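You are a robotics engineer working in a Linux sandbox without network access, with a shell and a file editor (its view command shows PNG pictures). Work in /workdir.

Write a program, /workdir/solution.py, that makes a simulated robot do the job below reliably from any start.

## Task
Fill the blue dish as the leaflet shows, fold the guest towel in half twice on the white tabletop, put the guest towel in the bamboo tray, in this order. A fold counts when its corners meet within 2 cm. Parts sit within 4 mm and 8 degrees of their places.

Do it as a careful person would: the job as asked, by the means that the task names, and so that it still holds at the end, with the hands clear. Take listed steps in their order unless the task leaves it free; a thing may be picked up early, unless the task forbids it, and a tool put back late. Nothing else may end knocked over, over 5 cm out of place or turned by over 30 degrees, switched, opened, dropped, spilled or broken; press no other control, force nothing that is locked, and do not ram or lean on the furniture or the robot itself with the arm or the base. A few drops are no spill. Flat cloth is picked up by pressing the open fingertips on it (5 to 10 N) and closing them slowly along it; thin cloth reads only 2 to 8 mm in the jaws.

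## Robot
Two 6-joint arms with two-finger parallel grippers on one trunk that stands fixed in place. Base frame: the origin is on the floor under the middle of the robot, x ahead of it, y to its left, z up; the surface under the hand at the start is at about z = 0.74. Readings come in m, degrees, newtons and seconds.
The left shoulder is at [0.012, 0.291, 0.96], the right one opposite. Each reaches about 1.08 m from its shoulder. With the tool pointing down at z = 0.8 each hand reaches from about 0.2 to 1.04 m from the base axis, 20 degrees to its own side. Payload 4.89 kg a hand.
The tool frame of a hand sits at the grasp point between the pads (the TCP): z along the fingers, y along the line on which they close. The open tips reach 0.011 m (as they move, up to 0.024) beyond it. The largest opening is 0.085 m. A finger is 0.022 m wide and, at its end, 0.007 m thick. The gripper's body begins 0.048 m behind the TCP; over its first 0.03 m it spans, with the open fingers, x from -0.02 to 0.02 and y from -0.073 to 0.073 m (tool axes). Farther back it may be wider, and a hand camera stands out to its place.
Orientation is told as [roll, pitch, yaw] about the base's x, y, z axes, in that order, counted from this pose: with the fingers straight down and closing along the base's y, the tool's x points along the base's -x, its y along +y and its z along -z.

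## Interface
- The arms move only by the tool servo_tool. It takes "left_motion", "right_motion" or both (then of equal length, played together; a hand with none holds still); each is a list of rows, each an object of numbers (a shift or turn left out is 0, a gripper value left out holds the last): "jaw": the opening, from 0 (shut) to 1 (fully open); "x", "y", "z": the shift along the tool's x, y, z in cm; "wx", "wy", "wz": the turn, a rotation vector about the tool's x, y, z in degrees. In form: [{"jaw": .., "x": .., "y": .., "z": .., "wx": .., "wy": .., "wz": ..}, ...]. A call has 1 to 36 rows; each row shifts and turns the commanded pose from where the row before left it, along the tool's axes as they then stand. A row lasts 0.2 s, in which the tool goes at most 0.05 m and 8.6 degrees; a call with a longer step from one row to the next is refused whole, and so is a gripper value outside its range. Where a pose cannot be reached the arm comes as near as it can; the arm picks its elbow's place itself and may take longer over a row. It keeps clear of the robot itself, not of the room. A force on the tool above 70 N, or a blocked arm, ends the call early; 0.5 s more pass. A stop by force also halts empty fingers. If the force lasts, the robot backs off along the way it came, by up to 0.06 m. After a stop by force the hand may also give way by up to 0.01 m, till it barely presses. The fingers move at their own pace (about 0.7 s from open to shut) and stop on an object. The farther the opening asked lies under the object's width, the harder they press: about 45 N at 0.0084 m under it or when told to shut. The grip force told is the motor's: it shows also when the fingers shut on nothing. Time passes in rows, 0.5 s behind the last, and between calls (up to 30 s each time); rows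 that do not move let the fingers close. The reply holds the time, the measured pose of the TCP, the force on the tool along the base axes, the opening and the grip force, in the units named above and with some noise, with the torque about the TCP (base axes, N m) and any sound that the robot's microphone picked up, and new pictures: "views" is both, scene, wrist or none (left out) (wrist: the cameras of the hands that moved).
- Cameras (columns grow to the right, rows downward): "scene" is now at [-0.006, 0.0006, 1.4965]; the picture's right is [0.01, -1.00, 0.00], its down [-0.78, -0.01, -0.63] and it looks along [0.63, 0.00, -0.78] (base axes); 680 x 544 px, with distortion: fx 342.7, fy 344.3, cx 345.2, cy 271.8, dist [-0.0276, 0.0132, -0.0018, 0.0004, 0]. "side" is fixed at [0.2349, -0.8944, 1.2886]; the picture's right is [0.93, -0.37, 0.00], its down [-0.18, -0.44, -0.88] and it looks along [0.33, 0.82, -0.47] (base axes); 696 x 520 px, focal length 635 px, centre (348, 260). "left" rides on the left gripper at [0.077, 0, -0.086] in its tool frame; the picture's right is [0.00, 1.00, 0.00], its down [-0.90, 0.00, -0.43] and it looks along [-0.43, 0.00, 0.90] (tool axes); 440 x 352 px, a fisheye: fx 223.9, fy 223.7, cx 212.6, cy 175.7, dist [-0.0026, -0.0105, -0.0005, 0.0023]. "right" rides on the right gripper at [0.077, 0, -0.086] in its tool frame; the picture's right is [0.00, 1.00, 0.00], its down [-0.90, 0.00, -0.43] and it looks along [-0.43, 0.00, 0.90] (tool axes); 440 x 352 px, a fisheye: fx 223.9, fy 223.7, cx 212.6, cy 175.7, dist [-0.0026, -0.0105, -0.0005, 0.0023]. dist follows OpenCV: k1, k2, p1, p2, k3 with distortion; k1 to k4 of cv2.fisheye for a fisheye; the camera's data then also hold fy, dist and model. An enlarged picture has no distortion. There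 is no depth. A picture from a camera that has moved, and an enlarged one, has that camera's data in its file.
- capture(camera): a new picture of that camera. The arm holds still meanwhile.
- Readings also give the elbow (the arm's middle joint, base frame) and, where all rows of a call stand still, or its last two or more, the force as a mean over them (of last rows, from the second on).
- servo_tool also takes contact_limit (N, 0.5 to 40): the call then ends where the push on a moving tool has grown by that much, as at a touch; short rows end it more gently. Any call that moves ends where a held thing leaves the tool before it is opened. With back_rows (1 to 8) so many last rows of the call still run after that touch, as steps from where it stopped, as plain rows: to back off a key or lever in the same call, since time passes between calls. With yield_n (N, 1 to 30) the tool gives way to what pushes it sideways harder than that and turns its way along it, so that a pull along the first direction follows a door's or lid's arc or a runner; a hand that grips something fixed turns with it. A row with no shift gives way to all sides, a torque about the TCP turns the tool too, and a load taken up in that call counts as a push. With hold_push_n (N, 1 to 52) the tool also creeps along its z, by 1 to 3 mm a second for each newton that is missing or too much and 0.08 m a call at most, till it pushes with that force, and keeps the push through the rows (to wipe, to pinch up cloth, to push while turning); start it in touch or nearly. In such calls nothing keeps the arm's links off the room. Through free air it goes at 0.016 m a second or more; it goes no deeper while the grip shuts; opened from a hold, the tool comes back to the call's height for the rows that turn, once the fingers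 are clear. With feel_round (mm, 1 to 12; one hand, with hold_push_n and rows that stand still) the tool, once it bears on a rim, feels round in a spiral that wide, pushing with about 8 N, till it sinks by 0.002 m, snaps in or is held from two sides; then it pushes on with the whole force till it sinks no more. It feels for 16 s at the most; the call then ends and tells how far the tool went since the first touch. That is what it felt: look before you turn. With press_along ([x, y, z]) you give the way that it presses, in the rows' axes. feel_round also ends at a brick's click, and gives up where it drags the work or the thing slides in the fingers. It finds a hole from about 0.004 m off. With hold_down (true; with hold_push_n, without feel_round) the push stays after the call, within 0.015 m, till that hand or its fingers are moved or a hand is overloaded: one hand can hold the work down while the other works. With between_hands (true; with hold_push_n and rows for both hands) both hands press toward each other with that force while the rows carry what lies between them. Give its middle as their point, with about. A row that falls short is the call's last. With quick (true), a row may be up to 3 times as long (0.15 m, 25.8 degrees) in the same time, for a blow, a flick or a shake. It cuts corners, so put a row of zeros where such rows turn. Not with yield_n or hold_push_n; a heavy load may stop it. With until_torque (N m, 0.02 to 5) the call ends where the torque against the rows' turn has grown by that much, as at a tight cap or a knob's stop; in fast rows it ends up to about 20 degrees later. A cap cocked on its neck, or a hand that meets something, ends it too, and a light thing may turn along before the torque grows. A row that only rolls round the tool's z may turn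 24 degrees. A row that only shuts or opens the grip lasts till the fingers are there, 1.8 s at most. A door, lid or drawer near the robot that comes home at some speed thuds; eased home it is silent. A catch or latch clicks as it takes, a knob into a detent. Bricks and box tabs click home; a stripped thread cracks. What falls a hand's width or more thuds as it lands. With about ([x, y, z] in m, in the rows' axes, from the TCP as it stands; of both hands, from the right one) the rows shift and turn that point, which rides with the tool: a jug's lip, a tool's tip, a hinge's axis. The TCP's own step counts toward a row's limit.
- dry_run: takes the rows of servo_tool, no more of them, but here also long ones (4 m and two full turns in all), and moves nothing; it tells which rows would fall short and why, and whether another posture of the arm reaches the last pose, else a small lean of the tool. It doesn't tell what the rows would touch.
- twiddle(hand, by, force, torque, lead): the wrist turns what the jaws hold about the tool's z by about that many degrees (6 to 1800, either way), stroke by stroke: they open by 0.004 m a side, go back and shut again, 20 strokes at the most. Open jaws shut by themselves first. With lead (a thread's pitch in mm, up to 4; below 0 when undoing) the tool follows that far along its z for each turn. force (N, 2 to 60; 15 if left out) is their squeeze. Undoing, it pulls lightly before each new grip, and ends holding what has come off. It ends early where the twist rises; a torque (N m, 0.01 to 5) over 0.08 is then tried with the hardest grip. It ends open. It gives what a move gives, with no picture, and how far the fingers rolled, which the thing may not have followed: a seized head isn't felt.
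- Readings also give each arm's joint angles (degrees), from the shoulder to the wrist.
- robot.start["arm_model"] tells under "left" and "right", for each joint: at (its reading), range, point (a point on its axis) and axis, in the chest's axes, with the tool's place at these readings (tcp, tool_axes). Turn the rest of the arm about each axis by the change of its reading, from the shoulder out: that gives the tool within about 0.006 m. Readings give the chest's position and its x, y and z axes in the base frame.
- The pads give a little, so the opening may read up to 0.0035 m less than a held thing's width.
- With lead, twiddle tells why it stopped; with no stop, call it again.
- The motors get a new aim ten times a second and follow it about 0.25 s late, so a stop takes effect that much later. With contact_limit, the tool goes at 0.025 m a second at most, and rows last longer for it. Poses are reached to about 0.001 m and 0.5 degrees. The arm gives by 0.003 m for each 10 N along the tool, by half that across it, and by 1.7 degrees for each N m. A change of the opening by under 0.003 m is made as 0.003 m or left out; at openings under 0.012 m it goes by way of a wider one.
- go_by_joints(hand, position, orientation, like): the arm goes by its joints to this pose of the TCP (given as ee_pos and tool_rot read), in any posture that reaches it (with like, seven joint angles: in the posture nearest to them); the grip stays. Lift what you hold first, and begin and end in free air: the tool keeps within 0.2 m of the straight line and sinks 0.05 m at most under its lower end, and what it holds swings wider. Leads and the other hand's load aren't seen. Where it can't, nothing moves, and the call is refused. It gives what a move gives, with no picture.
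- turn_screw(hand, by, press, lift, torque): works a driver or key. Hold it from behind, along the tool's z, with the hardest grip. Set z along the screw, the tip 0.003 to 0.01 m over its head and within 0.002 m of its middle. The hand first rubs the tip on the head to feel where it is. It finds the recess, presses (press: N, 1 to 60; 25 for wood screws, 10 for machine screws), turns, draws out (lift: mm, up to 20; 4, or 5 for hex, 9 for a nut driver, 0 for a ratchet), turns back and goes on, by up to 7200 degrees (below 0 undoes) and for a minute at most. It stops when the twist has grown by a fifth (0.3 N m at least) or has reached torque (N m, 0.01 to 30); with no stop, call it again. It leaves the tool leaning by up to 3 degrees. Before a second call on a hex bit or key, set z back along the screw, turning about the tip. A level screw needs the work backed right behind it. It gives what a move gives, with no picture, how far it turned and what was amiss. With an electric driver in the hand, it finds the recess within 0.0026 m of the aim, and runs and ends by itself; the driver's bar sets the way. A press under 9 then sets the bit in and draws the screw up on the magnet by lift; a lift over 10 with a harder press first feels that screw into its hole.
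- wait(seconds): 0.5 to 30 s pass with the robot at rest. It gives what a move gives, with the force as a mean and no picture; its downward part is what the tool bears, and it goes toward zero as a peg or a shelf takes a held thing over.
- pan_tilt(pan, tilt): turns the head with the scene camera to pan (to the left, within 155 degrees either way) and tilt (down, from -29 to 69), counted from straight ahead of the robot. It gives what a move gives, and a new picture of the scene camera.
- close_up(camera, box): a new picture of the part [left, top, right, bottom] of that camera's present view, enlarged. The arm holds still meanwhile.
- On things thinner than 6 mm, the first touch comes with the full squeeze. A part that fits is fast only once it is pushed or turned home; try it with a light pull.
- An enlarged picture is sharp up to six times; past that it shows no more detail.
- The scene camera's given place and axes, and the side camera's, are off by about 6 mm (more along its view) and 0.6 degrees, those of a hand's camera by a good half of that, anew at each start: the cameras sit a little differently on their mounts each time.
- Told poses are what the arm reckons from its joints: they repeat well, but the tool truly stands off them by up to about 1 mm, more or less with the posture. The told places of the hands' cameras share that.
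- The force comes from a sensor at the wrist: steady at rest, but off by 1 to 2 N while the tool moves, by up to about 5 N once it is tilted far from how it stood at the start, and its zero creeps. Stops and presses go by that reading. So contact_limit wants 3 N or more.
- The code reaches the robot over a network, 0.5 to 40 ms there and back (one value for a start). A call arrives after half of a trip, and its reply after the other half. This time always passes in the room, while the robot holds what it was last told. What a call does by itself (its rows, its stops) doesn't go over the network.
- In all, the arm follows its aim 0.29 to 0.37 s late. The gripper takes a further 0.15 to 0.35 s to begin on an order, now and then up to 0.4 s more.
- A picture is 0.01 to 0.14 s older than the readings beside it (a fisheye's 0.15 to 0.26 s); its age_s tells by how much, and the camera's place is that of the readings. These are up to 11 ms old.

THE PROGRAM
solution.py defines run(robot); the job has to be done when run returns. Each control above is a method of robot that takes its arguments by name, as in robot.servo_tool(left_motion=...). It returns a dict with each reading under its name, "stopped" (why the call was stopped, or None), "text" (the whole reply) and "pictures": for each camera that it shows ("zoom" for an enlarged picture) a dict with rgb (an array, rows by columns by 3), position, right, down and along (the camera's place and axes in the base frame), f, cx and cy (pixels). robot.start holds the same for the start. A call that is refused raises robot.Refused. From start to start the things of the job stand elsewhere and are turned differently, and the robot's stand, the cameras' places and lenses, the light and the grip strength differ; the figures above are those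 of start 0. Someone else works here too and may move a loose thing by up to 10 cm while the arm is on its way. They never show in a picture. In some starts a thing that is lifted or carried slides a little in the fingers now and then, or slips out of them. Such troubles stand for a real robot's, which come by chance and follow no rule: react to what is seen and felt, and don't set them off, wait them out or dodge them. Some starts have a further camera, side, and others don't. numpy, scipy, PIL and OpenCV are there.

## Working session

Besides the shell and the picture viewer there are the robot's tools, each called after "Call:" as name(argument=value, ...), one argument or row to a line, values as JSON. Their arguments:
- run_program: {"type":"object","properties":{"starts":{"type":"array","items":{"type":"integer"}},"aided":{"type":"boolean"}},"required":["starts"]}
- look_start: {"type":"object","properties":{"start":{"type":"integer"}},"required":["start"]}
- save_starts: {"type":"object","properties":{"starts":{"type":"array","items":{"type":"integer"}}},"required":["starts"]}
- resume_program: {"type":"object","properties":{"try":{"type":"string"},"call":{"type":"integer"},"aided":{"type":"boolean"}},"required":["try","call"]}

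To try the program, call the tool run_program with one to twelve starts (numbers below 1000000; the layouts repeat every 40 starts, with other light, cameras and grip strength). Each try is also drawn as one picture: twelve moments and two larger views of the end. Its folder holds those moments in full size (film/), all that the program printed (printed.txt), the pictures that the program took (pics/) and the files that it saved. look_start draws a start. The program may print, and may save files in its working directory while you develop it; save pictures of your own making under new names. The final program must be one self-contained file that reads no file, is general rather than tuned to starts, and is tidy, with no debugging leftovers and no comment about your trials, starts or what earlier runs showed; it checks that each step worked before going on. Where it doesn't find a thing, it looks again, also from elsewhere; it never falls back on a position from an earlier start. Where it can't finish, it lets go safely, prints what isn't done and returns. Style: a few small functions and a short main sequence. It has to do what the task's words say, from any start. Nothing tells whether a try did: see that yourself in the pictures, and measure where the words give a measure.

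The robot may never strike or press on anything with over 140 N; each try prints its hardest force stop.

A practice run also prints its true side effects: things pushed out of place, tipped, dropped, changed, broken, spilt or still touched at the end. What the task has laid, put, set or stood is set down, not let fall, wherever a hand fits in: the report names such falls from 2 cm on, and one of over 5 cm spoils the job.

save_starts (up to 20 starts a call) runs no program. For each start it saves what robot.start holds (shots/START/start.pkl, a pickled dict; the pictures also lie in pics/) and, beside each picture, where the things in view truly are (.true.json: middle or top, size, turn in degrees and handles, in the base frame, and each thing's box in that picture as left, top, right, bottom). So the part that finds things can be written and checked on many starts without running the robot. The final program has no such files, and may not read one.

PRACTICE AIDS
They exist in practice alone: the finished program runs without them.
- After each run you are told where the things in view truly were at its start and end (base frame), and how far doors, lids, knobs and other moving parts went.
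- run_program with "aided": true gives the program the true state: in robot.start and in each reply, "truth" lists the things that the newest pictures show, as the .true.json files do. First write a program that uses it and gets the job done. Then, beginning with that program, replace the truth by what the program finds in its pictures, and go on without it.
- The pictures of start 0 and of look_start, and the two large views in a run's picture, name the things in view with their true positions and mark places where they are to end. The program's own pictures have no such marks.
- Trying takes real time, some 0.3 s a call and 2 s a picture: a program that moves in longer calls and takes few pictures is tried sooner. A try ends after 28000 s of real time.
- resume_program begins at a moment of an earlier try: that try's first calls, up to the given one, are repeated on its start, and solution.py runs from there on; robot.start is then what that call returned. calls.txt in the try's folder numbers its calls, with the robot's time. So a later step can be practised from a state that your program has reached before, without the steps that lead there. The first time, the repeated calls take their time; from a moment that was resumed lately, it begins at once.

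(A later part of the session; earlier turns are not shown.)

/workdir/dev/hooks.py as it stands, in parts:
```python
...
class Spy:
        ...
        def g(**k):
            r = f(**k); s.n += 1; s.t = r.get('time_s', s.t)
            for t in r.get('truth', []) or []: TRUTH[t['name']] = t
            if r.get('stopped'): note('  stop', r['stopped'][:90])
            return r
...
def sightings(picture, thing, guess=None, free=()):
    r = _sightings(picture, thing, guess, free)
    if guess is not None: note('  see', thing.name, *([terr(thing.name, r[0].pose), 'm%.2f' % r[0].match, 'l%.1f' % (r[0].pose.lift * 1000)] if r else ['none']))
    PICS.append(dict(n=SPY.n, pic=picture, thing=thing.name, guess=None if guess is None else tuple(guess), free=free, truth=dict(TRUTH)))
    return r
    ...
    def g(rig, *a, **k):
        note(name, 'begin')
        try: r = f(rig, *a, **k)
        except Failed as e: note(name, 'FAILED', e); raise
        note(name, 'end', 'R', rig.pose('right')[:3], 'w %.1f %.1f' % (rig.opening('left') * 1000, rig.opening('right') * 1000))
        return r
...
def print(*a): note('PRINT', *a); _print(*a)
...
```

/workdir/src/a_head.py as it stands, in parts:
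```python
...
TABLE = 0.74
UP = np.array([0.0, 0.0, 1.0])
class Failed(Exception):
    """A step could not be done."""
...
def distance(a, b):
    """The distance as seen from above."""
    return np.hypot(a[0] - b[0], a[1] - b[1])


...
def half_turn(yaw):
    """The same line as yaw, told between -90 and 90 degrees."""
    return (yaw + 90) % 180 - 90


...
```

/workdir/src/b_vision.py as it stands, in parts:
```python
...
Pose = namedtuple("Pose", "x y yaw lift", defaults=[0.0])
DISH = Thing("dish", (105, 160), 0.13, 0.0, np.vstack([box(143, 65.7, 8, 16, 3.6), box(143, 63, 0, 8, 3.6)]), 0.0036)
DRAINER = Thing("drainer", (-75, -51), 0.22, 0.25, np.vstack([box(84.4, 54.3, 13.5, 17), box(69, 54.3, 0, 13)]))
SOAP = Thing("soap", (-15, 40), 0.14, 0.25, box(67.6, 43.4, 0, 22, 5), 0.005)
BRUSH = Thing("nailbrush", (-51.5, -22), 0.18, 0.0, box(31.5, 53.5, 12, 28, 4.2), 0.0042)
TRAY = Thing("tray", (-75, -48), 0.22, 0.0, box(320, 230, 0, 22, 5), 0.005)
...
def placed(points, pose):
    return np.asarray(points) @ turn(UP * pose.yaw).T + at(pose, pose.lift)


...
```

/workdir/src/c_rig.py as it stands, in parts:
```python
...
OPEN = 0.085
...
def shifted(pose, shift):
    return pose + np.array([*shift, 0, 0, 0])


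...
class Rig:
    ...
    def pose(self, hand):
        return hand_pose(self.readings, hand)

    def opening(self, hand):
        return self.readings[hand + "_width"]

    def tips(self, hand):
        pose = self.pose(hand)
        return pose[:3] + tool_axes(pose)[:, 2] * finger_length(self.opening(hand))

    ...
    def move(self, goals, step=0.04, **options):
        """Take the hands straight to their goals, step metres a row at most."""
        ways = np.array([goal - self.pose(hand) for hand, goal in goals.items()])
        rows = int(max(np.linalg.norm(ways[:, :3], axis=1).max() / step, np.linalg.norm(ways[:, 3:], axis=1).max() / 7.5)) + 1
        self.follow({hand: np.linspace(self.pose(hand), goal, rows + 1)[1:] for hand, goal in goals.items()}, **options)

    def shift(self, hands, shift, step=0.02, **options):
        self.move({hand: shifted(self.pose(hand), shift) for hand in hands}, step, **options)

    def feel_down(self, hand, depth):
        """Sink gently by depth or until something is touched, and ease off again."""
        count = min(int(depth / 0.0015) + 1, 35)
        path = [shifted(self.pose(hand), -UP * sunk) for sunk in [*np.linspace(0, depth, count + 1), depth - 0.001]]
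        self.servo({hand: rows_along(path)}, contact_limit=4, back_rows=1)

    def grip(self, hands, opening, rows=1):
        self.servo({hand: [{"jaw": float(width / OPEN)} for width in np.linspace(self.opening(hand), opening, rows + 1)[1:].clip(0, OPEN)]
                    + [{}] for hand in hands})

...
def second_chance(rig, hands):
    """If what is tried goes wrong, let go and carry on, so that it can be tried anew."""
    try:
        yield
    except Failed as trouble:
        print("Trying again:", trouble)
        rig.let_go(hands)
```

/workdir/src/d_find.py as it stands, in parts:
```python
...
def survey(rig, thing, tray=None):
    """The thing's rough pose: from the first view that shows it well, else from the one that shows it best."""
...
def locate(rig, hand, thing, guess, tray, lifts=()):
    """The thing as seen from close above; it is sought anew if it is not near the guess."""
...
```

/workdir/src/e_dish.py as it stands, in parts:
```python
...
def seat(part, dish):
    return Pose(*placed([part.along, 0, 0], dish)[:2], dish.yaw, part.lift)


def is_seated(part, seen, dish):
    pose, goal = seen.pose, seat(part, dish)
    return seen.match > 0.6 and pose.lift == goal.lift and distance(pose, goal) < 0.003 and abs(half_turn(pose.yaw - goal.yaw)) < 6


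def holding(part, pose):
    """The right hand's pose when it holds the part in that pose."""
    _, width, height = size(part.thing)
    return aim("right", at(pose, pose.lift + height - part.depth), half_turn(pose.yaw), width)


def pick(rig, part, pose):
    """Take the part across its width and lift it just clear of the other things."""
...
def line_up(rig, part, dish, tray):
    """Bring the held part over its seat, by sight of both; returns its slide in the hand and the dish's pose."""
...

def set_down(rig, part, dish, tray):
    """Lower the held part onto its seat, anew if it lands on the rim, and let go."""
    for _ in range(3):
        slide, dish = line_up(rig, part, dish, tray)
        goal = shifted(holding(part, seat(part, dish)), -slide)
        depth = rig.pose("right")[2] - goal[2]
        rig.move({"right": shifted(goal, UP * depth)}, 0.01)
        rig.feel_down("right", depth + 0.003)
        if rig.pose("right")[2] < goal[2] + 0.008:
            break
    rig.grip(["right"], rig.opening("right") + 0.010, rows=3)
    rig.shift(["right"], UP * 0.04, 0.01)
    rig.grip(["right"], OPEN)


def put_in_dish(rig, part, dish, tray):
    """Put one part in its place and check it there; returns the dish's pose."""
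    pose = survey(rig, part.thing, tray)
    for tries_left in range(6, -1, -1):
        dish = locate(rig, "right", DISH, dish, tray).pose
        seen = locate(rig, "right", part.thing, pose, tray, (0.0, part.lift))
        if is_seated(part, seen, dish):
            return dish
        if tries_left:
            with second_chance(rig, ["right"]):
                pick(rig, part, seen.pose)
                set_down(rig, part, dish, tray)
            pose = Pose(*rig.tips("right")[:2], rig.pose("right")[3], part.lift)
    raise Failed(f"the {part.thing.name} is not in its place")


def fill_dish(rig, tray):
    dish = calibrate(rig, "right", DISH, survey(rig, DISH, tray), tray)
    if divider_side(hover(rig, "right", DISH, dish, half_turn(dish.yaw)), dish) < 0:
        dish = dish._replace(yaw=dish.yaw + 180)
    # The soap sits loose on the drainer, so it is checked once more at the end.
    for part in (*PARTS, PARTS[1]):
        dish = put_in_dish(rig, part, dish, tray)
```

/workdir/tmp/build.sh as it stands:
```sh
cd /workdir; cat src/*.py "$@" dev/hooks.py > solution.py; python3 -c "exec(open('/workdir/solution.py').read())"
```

View /workdir/tmp/m0.png

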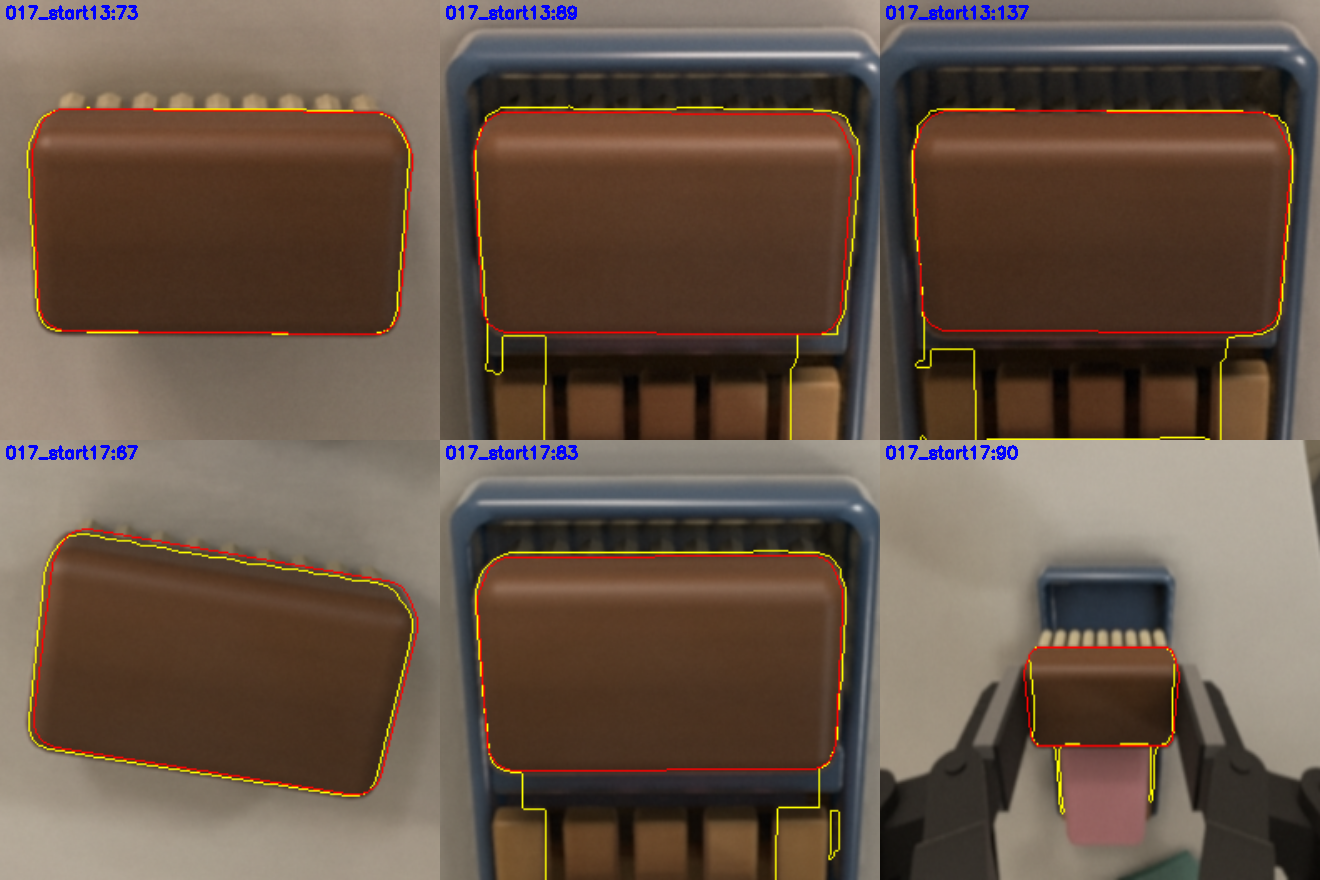

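```bash
cd /workdir; cat > tmp/t7.py <<'EOF'
"""seated check statistics"""
import pickle,glob,sys,collections
from multiprocessing import Pool
for f in ['a_head','b_vision']: exec(open(f'/workdir/src/{f}.py').read())
TH={t.name:t for t in (DISH,DRAINER,SOAP,BRUSH,TRAY)}
NAMES = {'dish': 'guest dish', 'drainer': 'slatted drainer', 'soap': 'guest soap', 'nailbrush': 'guest nailbrush', 'tray': 'bamboo tray'}
SEAT={'drainer':.005,'soap':.022,'nailbrush':.005}; AL={'drainer':-.0234,'soap':-.0234,'nailbrush':.0484}
def one(d):
    out=[]
    for x in pickle.load(open(d+'/pics.pkl','rb')):
        if x['thing']!=sys.argv[1] or x['guess'] is None: continue
        t=x['truth'][NAMES[x['thing']]]; pic=x['pic']; pic.setdefault('fingers',[]); th=TH[x['thing']]
        if 'foot_top_z' not in t: continue
        lift=t['foot_top_z'][0]-TABLE; c=t['centre']; g=Pose(*x['guess'])
        D=x['truth']['guest dish']; seat=placed([AL[th.name],0,0],Pose(*D['centre'][:2],D['yaw']))
        if lift>.03 or lift<.002 or distance(g,c)>.015 or distance(c,seat)>.02: continue
        r=sightings(pic,th,g._replace(lift=SEAT[th.name]),(0,SEAT[th.name])); b=max(r,key=lambda s:s.match)
        f=lambda s:'d%.1f y%.1f l%.1f m%.2f'%(distance(s.pose,seat)*1e3,half_turn(s.pose.yaw-D['yaw']),(s.pose.lift-SEAT[th.name])*1e3,s.match)
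        out.append((t.get('tilt',0)>3,'%s:%d f%.0f tilt%.0f off%.1f z%.1f | first %s | best %s'%(d[14:],x['n'],pic['f'],t.get('tilt',0),distance(c,seat)*1e3,(c[2]-TABLE)*1e3,f(r[0]),f(b))))
    return out
if __name__=='__main__':
    ds=[d for r in sys.argv[2:] for d in glob.glob(f'/workdir/runs/{r}_start*')]
    for _,l in sorted(sum(Pool().map(one,ds),[])): print(l)
EOF
OMP_NUM_THREADS=1 python3 tmp/t7.py nailbrush 009 010 016 017
```

```text
009_start0:122 f783 tilt0 off0.1 z19.0 | first d2.0 y0.7 l2.9 m0.94 | best d2.0 y0.7 l2.9 m0.94
009_start0:146 f789 tilt0 off1.1 z19.0 | first d1.9 y1.7 l2.9 m0.91 | best d1.9 y1.7 l2.9 m0.91
009_start0:164 f790 tilt0 off1.0 z19.0 | first d1.0 y1.3 l0.0 m0.88 | best d1.6 y1.3 l2.5 m0.93
009_start0:182 f783 tilt0 off1.3 z19.0 | first d1.0 y1.4 l2.9 m0.95 | best d1.0 y1.4 l2.9 m0.95
009_start0:200 f781 tilt0 off0.9 z19.0 | first d0.3 y0.8 l0.0 m0.79 | best d1.0 y0.7 l2.6 m0.94
010_start0:103 f783 tilt0 off1.0 z19.0 | first d2.1 y0.1 l2.9 m0.93 | best d2.1 y0.1 l2.9 m0.93
010_start0:105 f783 tilt0 off1.0 z19.0 | first d1.7 y0.0 l0.0 m0.86 | best d2.1 y-0.1 l2.5 m0.94
010_start16:101 f784 tilt0 off0.7 z19.0 | first d0.3 y1.3 l0.0 m0.86 | best d1.9 y0.8 l3.0 m0.91
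010_start16:99 f776 tilt0 off0.7 z19.0 | first d0.9 y0.6 l0.0 m0.85 | best d3.4 y0.8 l-5.0 m0.91
010_start1:108 f776 tilt0 off0.8 z19.0 | first d2.0 y0.3 l0.0 m0.87 | best d2.8 y-0.3 l2.0 m0.96
010_start1:110 f783 tilt0 off0.8 z19.0 | first d1.9 y-0.3 l0.0 m0.78 | best d2.6 y-0.2 l2.2 m0.96
010_start2:145 f783 tilt0 off1.5 z19.0 | first d3.2 y-0.1 l3.2 m0.96 | best d3.2 y-0.1 l3.2 m0.96
010_start2:147 f782 tilt0 off1.5 z19.0 | first d3.4 y-0.0 l2.9 m0.96 | best d3.4 y-0.0 l2.9 m0.96
010_start5:104 f783 tilt0 off0.2 z19.0 | first d1.9 y1.1 l0.0 m0.90 | best d2.4 y1.0 l1.3 m0.96
010_start5:106 f783 tilt0 off0.2 z19.0 | first d1.5 y1.0 l0.0 m0.88 | best d2.2 y0.9 l1.6 m0.96
010_start9:105 f776 tilt0 off2.3 z19.0 | first d2.7 y-1.1 l0.0 m0.97 | best d2.7 y-1.1 l0.0 m0.97
010_start9:107 f776 tilt0 off2.3 z19.0 | first d2.6 y-0.9 l0.0 m0.91 | best d3.7 y-0.9 l2.3 m0.97
016_start11:89 f792 tilt0 off0.5 z19.0 | first d1.2 y-0.1 l0.0 m0.95 | best d2.0 y0.0 l1.9 m0.98
016_start12:95 f783 tilt0 off0.3 z19.0 | first d0.5 y-1.4 l0.0 m0.77 | best d0.9 y-1.2 l2.2 m0.96
016_start14:127 f775 tilt0 off1.0 z19.0 | first d1.4 y0.2 l0.0 m0.89 | best d1.1 y0.2 l0.9 m0.92
016_start14:131 f775 tilt0 off1.0 z19.0 | first d1.5 y0.5 l0.0 m0.88 | best d1.1 y0.4 l1.2 m0.92
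016_start14:139 f797 tilt0 off1.0 z19.0 | first d1.8 y0.3 l0.0 m0.87 | best d1.4 y0.2 l1.3 m0.91
016_start14:147 f804 tilt0 off1.0 z19.0 | first d1.4 y0.2 l0.0 m0.88 | best d0.9 y0.3 l1.2 m0.92
016_start16:105 f776 tilt0 off0.8 z19.0 | first d0.9 y2.2 l0.0 m0.87 | best d1.9 y1.3 l-4.6 m0.92
016_start18:93 f776 tilt0 off1.1 z19.0 | first d1.6 y0.9 l0.0 m0.87 | best d1.8 y0.8 l1.5 m0.95
016_start19:89 f775 tilt0 off0.7 z19.0 | first d1.3 y-0.1 l0.0 m0.74 | best d2.0 y0.1 l2.2 m0.91
016_start9:95 f782 tilt0 off1.3 z19.0 | first d2.0 y-0.5 l0.0 m0.91 | best d3.0 y-0.6 l2.3 m0.97
017_start0:104 f782 tilt0 off1.3 z19.0 | first d1.2 y-0.2 l2.4 m0.94 | best d1.2 y-0.2 l2.4 m0.94
017_start0:120 f775 tilt0 off2.1 z19.0 | first d2.5 y-0.4 l0.0 m0.80 | best d2.2 y0.1 l2.8 m0.90
017_start10:105 f783 tilt0 off0.6 z19.0 | first d0.7 y-0.4 l2.8 m0.96 | best d0.7 y-0.4 l2.8 m0.96
017_start10:121 f790 tilt0 off1.5 z19.0 | first d1.9 y-0.5 l0.0 m0.85 | best d1.2 y-0.6 l1.8 m0.97
017_start13:105 f784 tilt0 off0.3 z19.0 | first d1.8 y0.3 l3.9 m0.91 | best d1.8 y0.3 l3.9 m0.91
017_start13:121 f784 tilt0 off1.2 z19.0 | first d0.1 y0.1 l4.3 m0.85 | best d0.1 y0.1 l4.3 m0.85
017_start13:137 f783 tilt0 off1.4 z19.0 | first d1.2 y0.1 l0.0 m0.50 | best d1.2 y0.1 l0.0 m0.50
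017_start13:153 f784 tilt0 off0.3 z19.0 | first d1.1 y0.2 l3.6 m0.91 | best d1.1 y0.2 l3.6 m0.91
017_start13:169 f783 tilt0 off2.2 z19.0 | first d1.9 y0.1 l0.0 m0.49 | best d1.9 y0.1 l0.0 m0.49
017_start13:171 f784 tilt0 off2.2 z19.0 | first d1.6 y0.5 l0.0 m0.51 | best d1.6 y0.5 l0.0 m0.51
017_start13:89 f782 tilt0 off0.3 z19.0 | first d1.5 y0.7 l3.3 m0.93 | best d1.5 y0.7 l3.3 m0.93
017_start14:89 f782 tilt0 off1.0 z19.0 | first d0.8 y-0.2 l0.0 m0.89 | best d0.5 y-0.1 l0.9 m0.91
017_start15:89 f776 tilt0 off1.3 z19.0 | first d2.5 y0.6 l0.0 m0.94 | best d2.7 y0.7 l1.4 m0.97
017_start17:115 f783 tilt0 off2.0 z19.0 | first d0.8 y0.2 l2.7 m0.96 | best d0.8 y0.2 l2.7 m0.96
017_start17:131 f776 tilt0 off1.8 z19.0 | first d0.2 y1.3 l2.7 m0.96 | best d0.2 y1.3 l2.7 m0.96
017_start17:147 f776 tilt0 off1.8 z19.0 | first d0.7 y0.7 l3.0 m0.95 | best d0.7 y0.7 l3.0 m0.95
017_start17:163 f776 tilt0 off0.5 z19.0 | first d2.0 y0.6 l3.8 m0.95 | best d2.0 y0.6 l3.8 m0.95
017_start17:83 f776 tilt0 off1.0 z19.0 | first d2.0 y0.3 l3.5 m0.95 | best d2.0 y0.3 l3.5 m0.95
017_start17:99 f783 tilt0 off1.8 z19.0 | first d0.3 y1.0 l3.1 m0.96 | best d0.3 y1.0 l3.1 m0.96
017_start1:95 f776 tilt0 off0.9 z19.0 | first d1.6 y0.2 l0.0 m0.80 | best d2.3 y-0.2 l2.2 m0.96
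017_start2:102 f783 tilt0 off1.5 z19.0 | first d2.0 y0.2 l0.0 m0.79 | best d3.4 y-0.0 l2.9 m0.95
017_start3:83 f776 tilt0 off0.8 z19.0 | first d1.2 y-0.7 l0.0 m0.96 | best d1.1 y-0.6 l1.2 m0.97
017_start4:101 f782 tilt0 off1.9 z19.0 | first d1.5 y-0.5 l0.0 m0.84 | best d0.9 y-0.5 l1.8 m0.97
017_start5:96 f782 tilt0 off0.2 z19.0 | first d2.0 y0.8 l0.0 m0.92 | best d2.7 y1.3 l1.6 m0.95
017_start8:105 f783 tilt0 off2.5 z19.0 | first d3.5 y-0.4 l0.0 m0.77 | best d2.7 y-0.3 l2.1 m0.96
017_start8:89 f775 tilt0 off1.9 z19.0 | first d1.9 y-0.2 l2.6 m0.96 | best d1.9 y-0.2 l2.6 m0.96
016_start10:116 f781 tilt31 off7.1 z24.0 | first d2.3 y0.3 l8.2 m0.89 | best d2.3 y0.3 l8.2 m0.89
016_start10:127 f751 tilt31 off7.1 z24.0 | first d2.9 y-0.0 l7.6 m0.92 | best d2.9 y-0.0 l7.6 m0.92
016_start13:107 f783 tilt26 off4.4 z24.0 | first d0.3 y0.2 l8.7 m0.91 | best d0.3 y0.2 l8.7 m0.91
016_start13:114 f721 tilt26 off4.4 z24.0 | first d0.9 y0.1 l9.0 m0.93 | best d0.9 y0.1 l9.0 m0.93
016_start13:121 f720 tilt26 off4.4 z24.0 | first d0.4 y0.2 l9.4 m0.93 | best d0.4 y0.2 l9.4 m0.93
016_start15:118 f496 tilt90 off5.1 z21.0 | first d6.3 y-7.1 l0.0 m0.41 | best d3.0 y-1.2 l9.9 m0.52
016_start15:136 f783 tilt90 off2.0 z21.0 | first d3.8 y1.1 l0.0 m0.41 | best d85.4 y-3.7 l-58.6 m0.51
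016_start15:138 f797 tilt90 off2.0 z21.0 | first d3.9 y1.8 l0.0 m0.39 | best d80.6 y-16.9 l-54.4 m0.52
016_start15:140 f508 tilt90 off2.0 z21.0 | first d9.4 y-18.3 l-5.0 m0.48 | best d8.6 y-18.3 l-2.0 m0.49
016_start15:145 f796 tilt90 off2.0 z21.0 | first d2.7 y-1.4 l0.0 m0.47 | best d90.5 y88.7 l-46.4 m0.47
016_start15:147 f818 tilt90 off2.0 z21.0 | first d3.4 y0.3 l0.0 m0.40 | best d90.2 y-10.4 l-68.3 m0.64
016_start15:149 f819 tilt90 off2.0 z21.0 | first d3.8 y-0.9 l0.0 m0.40 | best d2.5 y-0.7 l-5.0 m0.43
016_start17:101 f782 tilt29 off6.3 z24.0 | first d2.0 y1.0 l8.0 m0.89 | best d2.0 y1.0 l8.0 m0.89
016_start17:110 f797 tilt29 off6.3 z24.0 | first d3.6 y-0.9 l0.0 m0.50 | best d1.7 y0.8 l9.3 m0.69
016_start17:136 f798 tilt29 off6.3 z24.0 | first d3.6 y-0.7 l0.0 m0.55 | best d1.9 y1.2 l7.6 m0.70
016_start8:105 f782 tilt24 off3.5 z23.0 | first d1.9 y0.3 l2.7 m0.92 | best d1.9 y0.3 l2.7 m0.92
016_start8:107 f501 tilt24 off3.5 z23.0 | first d1.3 y-1.6 l0.0 m0.55 | best d2.7 y2.2 l11.6 m0.66
016_start8:116 f541 tilt24 off3.5 z23.0 | first d1.4 y-1.5 l0.0 m0.56 | best d3.3 y2.7 l11.1 m0.65
```

```bash
cd /workdir; grep -h -o "PRINT.*\|FAILED.*" runs/0{09,10,16,17}_start*/log.txt | cut -c1-110 | sort | uniq -c | sort -rn; grep -l "left the\|slipped" runs/*/log.txt; grep -h "stop " runs/*/log.txt | cut -d' ' -f3- | sed 's/row [0-9]*/row N/' | sort | uniq -c | sort -rn | head; cat runs/017_start10/log.txt | sed -n 1,70p | cut -c1-120
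```

```text
      6 PRINT Stopped: the nailbrush cannot be made out. Not done: fill the dish, fold the towel twice, put the towel 
      6 FAILED the soap is not to be seen
      5 FAILED the nailbrush is not to be seen
      5 FAILED the drainer is not in the fingers
      4 FAILED the dish is gone
      3 PRINT Trying again: the nailbrush is not in the fingers
      3 FAILED the nailbrush is not in the fingers
      2 PRINT Trying again: the fingers do not get down beside the soap
      2 PRINT Trying again: the drainer is not in the fingers
      2 PRINT Trying again: stopped in row 5 (right hand): the held thing left the tool; the commanded pose is now the
      2 PRINT Stopped: the nailbrush is not in its place. Not done: fill the dish, fold the towel twice, put the towel
      2 FAILED the fingers do not get down beside the soap
      2 FAILED stopped in row 6 (right hand): the held thing left the tool; the commanded pose is now the measured one
      2 FAILED stopped in row 5 (right hand): the held thing left the tool; the commanded pose is now the measured one
      1 PRINT Trying again: the soap is not in the fingers
      1 PRINT Trying again: the fingers do not get down beside the drainer
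      1 PRINT Trying again: stopped in row 7 (right hand): the held thing left the tool; the commanded pose is now the
      1 PRINT Trying again: stopped in row 5 (right hand): the force on the tool passed its limit at 77 N (the reading
      1 PRINT Trying again: stopped in row 3 (right hand): the force on the tool passed its limit at 70 N (the reading
      1 PRINT Trying again: stopped in row 11 (right hand): the held thing left the tool; the commanded pose is now th
      1 FAILED the soap is not in the fingers
      1 FAILED the fingers do not get down beside the drainer
      1 FAILED the dish cannot be made out
      1 FAILED stopped in row 7 (right hand): the held thing left the tool; the commanded pose is now the measured one
      1 FAILED stopped in row 5 (right hand): the force on the tool passed its limit at 77 N (the readings are from af
      1 FAILED stopped in row 3 (right hand): the force on the tool passed its limit at 70 N (the readings are from af
      1 FAILED stopped in row 18 (right hand): the force on the tool passed its limit at 80 N (the readings are from a
      1 FAILED stopped in row 15 (right hand): the force on the tool passed its limit at 70 N (the readings are from a
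      1 FAILED stopped in row 11 (right hand): the held thing left the tool; the commanded pose is now the measured on
runs/010_start2/log.txt
runs/016_start10/log.txt
runs/016_start14/log.txt
runs/016_start16/log.txt
     34   stop stopped in row N (right hand): the force on the tool changed by as much as was asked; the
      5   stop stopped in row N (right hand): the held thing left the tool; the commanded pose is now the
      1   stop stopped in row N (right hand): the held thing left the tool; the commanded pose is now th
      1   stop stopped in row N (right hand): the force on the tool passed its limit at 80 N (the readin
      1   stop stopped in row N (right hand): the force on the tool passed its limit at 77 N (the reading
      1   stop stopped in row N (right hand): the force on the tool passed its limit at 70 N (the reading
      1   stop stopped in row N (right hand): the force on the tool passed its limit at 70 N (the readin
#6 t8   see dish err(1.8 -0.7 -1.1 l0.0) m0.64 l0.0
#8 t12   see dish err(-2.3 -1.5 0.2 l0.0) m0.65 l0.0
#10 t17   see dish err(3.4 2.3 -1.4 l0.0) m0.66 l0.0
#12 t19   see dish err(0.1 0.8 -0.4 l0.0) m0.99 l0.0
#19 t27   see dish err(0.2 0.5 -0.5 l0.0) m0.98 l0.0
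#21 t30   see drainer err(0.2 0.3 -0.4 l0.0) m0.95 l0.0
#23 t32   see drainer err(0.4 0.5 -0.3 l0.0) m0.95 l0.0
#23 t32 pick begin
#26 t42   felt 45.4 of 46.0, tips 11.0 [1.1, -0.7, 0.9]
#28 t46 pick end R [ 0.583 -0.323  0.816] w 85.2 54.8
#28 t46 set_down begin
#30 t49   see drainer err(0.5 0.2 -0.3 l-0.2) m0.92 l47.8
#30 t49   see dish err(-0.2 -0.3 -0.6 l0.0) m0.55 l0.0
#32 t58   felt 38.9 of 45.7, tips 17.3 [0.9, -0.3, 0.1]
#35 t62 set_down end R [ 0.688 -0.432  0.816] w 85.2 85.2
#37 t64   see dish err(0.0 0.6 -0.5 l0.0) m0.56 l0.0
#39 t65   see drainer err(0.2 0.4 -0.4 l-0.0) m0.93 l5.0
#44 t73   see dish err(1.6 1.1 -0.1 l0.0) m0.78 l0.0
#46 t76   see soap err(0.6 0.8 -0.3 l0.0) m0.96 l0.0
#48 t77   see soap err(0.5 0.8 -0.3 l0.0) m0.96 l0.0
#48 t77 pick begin
#51 t87   felt 45.9 of 46.0, tips 6.9 [0.5, -0.8, 0.3]
#53 t91 pick end R [ 0.859 -0.348  0.815] w 85.2 44.0
#53 t91 set_down begin
#55 t94   see soap err(0.0 -2.3 -0.3 l4.6) m0.82 l48.6
#55 t94   see dish err(0.0 -0.6 -0.4 l0.0) m0.56 l0.0
#57 t100   felt 20.9 of 29.5, tips 33.4 [1.0, 0.0, 0.1]
#60 t106 set_down end R [ 0.69  -0.43   0.835] w 85.2 85.2
#62 t107   see dish err(0.7 0.2 -0.9 l0.0) m0.55 l0.0
#64 t108   see soap err(0.1 -0.2 -0.4 l-0.0) m0.97 l22.0
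#64 t108 pick begin
#67 t118   felt 45.8 of 46.0, tips 29.0 [0.4, -0.3, 1.0]
#69 t121 pick end R [ 0.691 -0.43   0.815] w 85.2 44.0
#69 t121 set_down begin
#71 t122   see soap err(1.1 0.7 0.9 l0.0) m0.85 l48.0
#71 t122   see dish err(-0.1 -0.2 -0.7 l0.0) m0.55 l0.0
#73 t128   felt 27.0 of 28.9, tips 27.5 [0.4, -0.5, 1.0]
#76 t134 set_down end R [ 0.688 -0.432  0.829] w 85.2 85.2
#78 t135   see dish err(0.3 0.3 -0.9 l0.0) m0.55 l0.0
#80 t136   see soap err(0.6 0.9 -0.5 l-0.0) m0.97 l22.0
#85 t144   see dish err(1.2 1.5 -0.6 l0.0) m0.78 l0.0
#87 t146   see nailbrush err(0.6 0.9 -0.9 l0.0) m0.91 l0.0
#89 t152   see nailbrush err(0.7 0.6 -0.6 l0.0) m0.98 l0.0
#89 t152 pick begin
#92 t162   felt 45.7 of 46.0, tips 17.6 [0.6, -0.4, 0.9]
#94 t166 pick end R [ 0.848 -0.443  0.823] w 85.2 54.0
#94 t166 set_down begin
#96 t172   see nailbrush err(0.4 -0.1 -0.1 l0.3) m0.90 l47.3
#96 t172   see dish err(0.9 2.5 -0.8 l0.0) m0.54 l0.0
#98 t180   felt 37.3 of 45.3, tips 24.9 [0.7, -0.6, 0.5]
#101 t186 set_down end R [ 0.674 -0.502  0.824] w 85.2 85.2
#103 t187   see dish err(0.1 0.8 -0.7 l0.0) m0.55 l0.0
#105 t188   see nailbrush err(0.3 -0.9 0.6 l2.8) m0.96 l7.8
#105 t188 pick begin
#108 t198   felt 45.8 of 46.0, tips 24.6 [0.3, -0.9, 0.5]
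#110 t202 pick end R [ 0.674 -0.504  0.822] w 85.2 54.0
#110 t202 set_down begin
#112 t203   see nailbrush err(0.8 -0.1 0.0 l1.9) m0.87 l47.9
#112 t203   see dish err(0.8 2.7 -0.7 l0.0) m0.54 l0.0
#114 t212   felt 39.6 of 45.9, tips 23.0 [0.0, -0.5, 0.7]
#117 t217 set_down end R [ 0.673 -0.503  0.823] w 85.2 85.2
#119 t218   see dish err(0.1 0.8 -0.6 l0.0) m0.55 l0.0
#121 t220   see nailbrush err(0.3 0.3 0.5 l-0.0) m0.85 l5.0
#126 t228   see dish err(0.6 0.6 -0.8 l0.0) m0.55 l0.0
#128 t229   see soap err(0.4 0.7 -0.6 l-0.0) m0.74 l22.0
#130 t231   see soap err(0.1 0.3 -0.5 l-0.0) m0.98 l22.0
#135 t239   see tray err(-7.2 -0.4 89.6 l0.0) m0.66 l0.0
#137 t242   see tray err(-0.7 5.8 -89.9 l0.0) m0.74 l0.0
#139 t247   see tray err(-2.0 -6.8 89.2 l0.0) m0.66 l0.0
#141 t251   see tray err(0.9 -0.6 89.7 l0.0) m0.98 l0.0
```

```bash
cd /workdir; for f in runs/010_start2 runs/016_start10 runs/016_start14 runs/016_start16; do echo == $f; grep -B5 -A7 "stop.*left the" $f/log.txt | grep -v "PRINT\|see dish" | cut -c1-110; done
```

```text
== runs/010_start2
#35 t52   see drainer err(1.8 -3.5 0.0 l-8.5) m0.67 l-8.5
#37 t54   see drainer err(-1.2 -0.9 0.2 l-0.6) m0.99 l-0.6
#39 t55   see drainer err(-1.3 -0.9 0.1 l0.0) m0.98 l0.0
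#39 t55 pick begin
#43 t62   felt 10.8 of 11.1, tips 10.6 [-0.2, 0.3, -0.5]
#45 t65   stop stopped in row 6 (right hand): the held thing left the tool; the commanded pose is now the
#45 t65 pick FAILED stopped in row 6 (right hand): the held thing left the tool; the commanded pose is now the
#52 t78   see drainer err(-0.9 -0.8 -0.3 l-0.3) m0.98 l-0.3
#54 t79   see drainer err(-1.2 -0.6 -0.4 l0.0) m0.98 l0.0
#54 t79 pick begin
#58 t85   felt 9.7 of 10.2, tips 10.9 [-0.6, 0.4, 0.4]
#60 t89 pick end R [ 0.724 -0.235  0.817] w 85.1 54.7
#60 t89 set_down begin
--
#81 t117   see soap err(-0.6 -1.6 0.1 l0.2) m0.98 l0.2
#83 t118   see soap err(-0.4 -1.2 0.1 l0.0) m0.97 l0.0
#83 t118 pick begin
#87 t125   felt 17.6 of 18.0, tips 7.5 [0.0, 0.6, -0.5]
#89 t130   stop stopped in row 6 (right hand): the held thing left the tool; the commanded pose is now the
#89 t130 pick FAILED stopped in row 6 (right hand): the held thing left the tool; the commanded pose is now th
#96 t140   see soap err(-0.5 -0.4 -0.4 l0.3) m0.98 l0.3
#98 t141   see soap err(-0.5 -0.5 -0.1 l0.0) m0.97 l0.0
#98 t141 pick begin
#102 t148   felt 16.8 of 17.7, tips 7.8 [-1.1, 0.3, 0.1]
#104 t152 pick end R [ 0.496 -0.277  0.815] w 85.1 43.9
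#104 t152 set_down begin
== runs/016_start10
#36 t49   see drainer err(0.4 0.1 0.3 l0.0) m0.98 l0.0
#36 t49 pick begin
#40 t55   felt 10.2 of 10.5, tips 10.7 [0.5, 0.0, 1.1]
#42 t60 pick end R [ 0.6   -0.366  0.817] w 85.2 54.8
#42 t60 set_down begin
#43 t63   stop stopped in row 11 (right hand): the held thing left the tool; the commanded pose is now th
#43 t63 set_down FAILED stopped in row 11 (right hand): the held thing left the tool; the commanded pose is no
#50 t69   see drainer err(1.2 -0.2 -1.6 l9.3) m0.72 l14.3
#50 t69 pick begin
#54 t76   felt 10.2 of 10.4, tips 24.9 [0.6, -0.5, 0.4]
#55 t79   stop stopped in row 5 (right hand): the held thing left the tool; the commanded pose is now the
#55 t79 pick FAILED stopped in row 5 (right hand): the held thing left the tool; the commanded pose is now the
#62 t86   see drainer err(-0.0 0.7 0.4 l-0.0) m0.95 l5.0
#69 t96   see soap err(0.8 0.6 -0.2 l0.0) m0.98 l0.0
#71 t98   see soap err(0.5 0.9 -0.1 l0.0) m0.97 l0.0
#71 t98 pick begin
#75 t105   felt 15.5 of 17.1, tips 8.5 [0.2, -1.2, 0.5]
== runs/016_start14
#39 t59   see drainer err(0.1 -1.0 0.5 l0.0) m0.99 l0.0
#39 t59 pick begin
#43 t65   felt 9.6 of 10.2, tips 11.0 [0.3, 0.3, 0.4]
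#45 t69 pick end R [ 0.73  -0.453  0.816] w 85.1 54.8
#45 t69 set_down begin
#46 t72   stop stopped in row 7 (right hand): the held thing left the tool; the commanded pose is now the
#46 t72 set_down FAILED stopped in row 7 (right hand): the held thing left the tool; the commanded pose is now
#53 t80   see drainer err(-0.4 -0.4 -0.6 l0.0) m0.97 l0.0
#55 t82   see drainer err(-0.3 -0.7 -0.2 l0.0) m0.98 l0.0
#55 t82 pick begin
#59 t89   felt 8.9 of 10.1, tips 11.6 [0.6, 0.2, -0.2]
#61 t93 pick end R [ 0.668 -0.36   0.817] w 85.1 55.1
#61 t93 set_down begin
== runs/016_start16
#46 t70   see soap err(-0.7 -0.0 0.1 l0.0) m0.96 l0.0
#46 t70 pick begin
#50 t78   felt 17.9 of 18.1, tips 7.1 [-0.6, -0.2, 0.2]
#52 t82 pick end R [ 0.772 -0.268  0.816] w 85.1 44.0
#52 t82 set_down begin
#53 t84   stop stopped in row 5 (right hand): the held thing left the tool; the commanded pose is now the
#53 t84 set_down FAILED stopped in row 5 (right hand): the held thing left the tool; the commanded pose is now
#60 t91   see soap err(-0.3 0.7 0.2 l0.0) m0.99 l0.0
#62 t93   see soap err(-0.6 -0.6 0.1 l0.0) m0.96 l0.0
#62 t93 pick begin
#66 t101   felt 18.0 of 18.4, tips 7.3 [0.0, -0.5, 0.1]
#68 t105 pick end R [ 0.726 -0.293  0.816] w 85.1 44.0
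#68 t105 set_down begin
```

```bash
cd /workdir; python3 - <<'EOF'
p='src/e_dish.py'; s=open(p).read()
old=s[s.index('def is_seated'):s.index('def holding')]
new='''def is_seated(part, seen, dish):
    pose, goal = seen.pose, seat(part, dish)
    return (seen.match > 0.45 and distance(pose, goal) < 0.003 and abs(pose.lift - goal.lift) < 0.006
            and abs(half_turn(pose.yaw - goal.yaw)) < 6)


'''
s=s.replace(old,new)
old=s[s.index('def set_down'):s.index('def fill_dish')]
new='''def set_down(rig, part, dish, tray):
    """Lower the held part onto its seat, anew if it meets the rim, and let go; returns whether it got right down."""
    for _ in range(3):
        slide, dish = line_up(rig, part, dish, tray)
        goal = shifted(holding(part, seat(part, dish)), -slide)
        depth = rig.pose("right")[2] - goal[2]
        rig.move({"right": shifted(goal, UP * depth)}, 0.01)
        rig.feel_down("right", depth + 0.003)
        landed = rig.pose("right")[2] < goal[2] + 0.008
        if landed:
            break
    rig.grip(["right"], rig.opening("right") + 0.010, rows=3)
    rig.shift(["right"], UP * 0.04, 0.01)
    rig.grip(["right"], OPEN)
    return landed


def put_in_dish(rig, part, dish, tray):
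    """Put one part in its place, by touch and by sight; returns the dish's pose."""
    pose, doubtful = survey(rig, part.thing, tray), False
    for tries_left in range(6, -1, -1):
        dish = locate(rig, "right", DISH, dish, tray).pose
        seen = locate(rig, "right", part.thing, pose, tray, (0.0, part.lift))
        if is_seated(part, seen, dish) and not doubtful:
            return dish
        if tries_left:
            doubtful = True
            with second_chance(rig, ["right"]):
                pick(rig, part, seen.pose)
                doubtful = not set_down(rig, part, dish, tray)
            pose = Pose(*rig.tips("right")[:2], rig.pose("right")[3], part.lift)
    raise Failed(f"the {part.thing.name} is not in its place")


'''
s=s.replace(old,new)
open(p,'w').write(s)
EOF
sh tmp/build.sh
```

```text
(no output)
```

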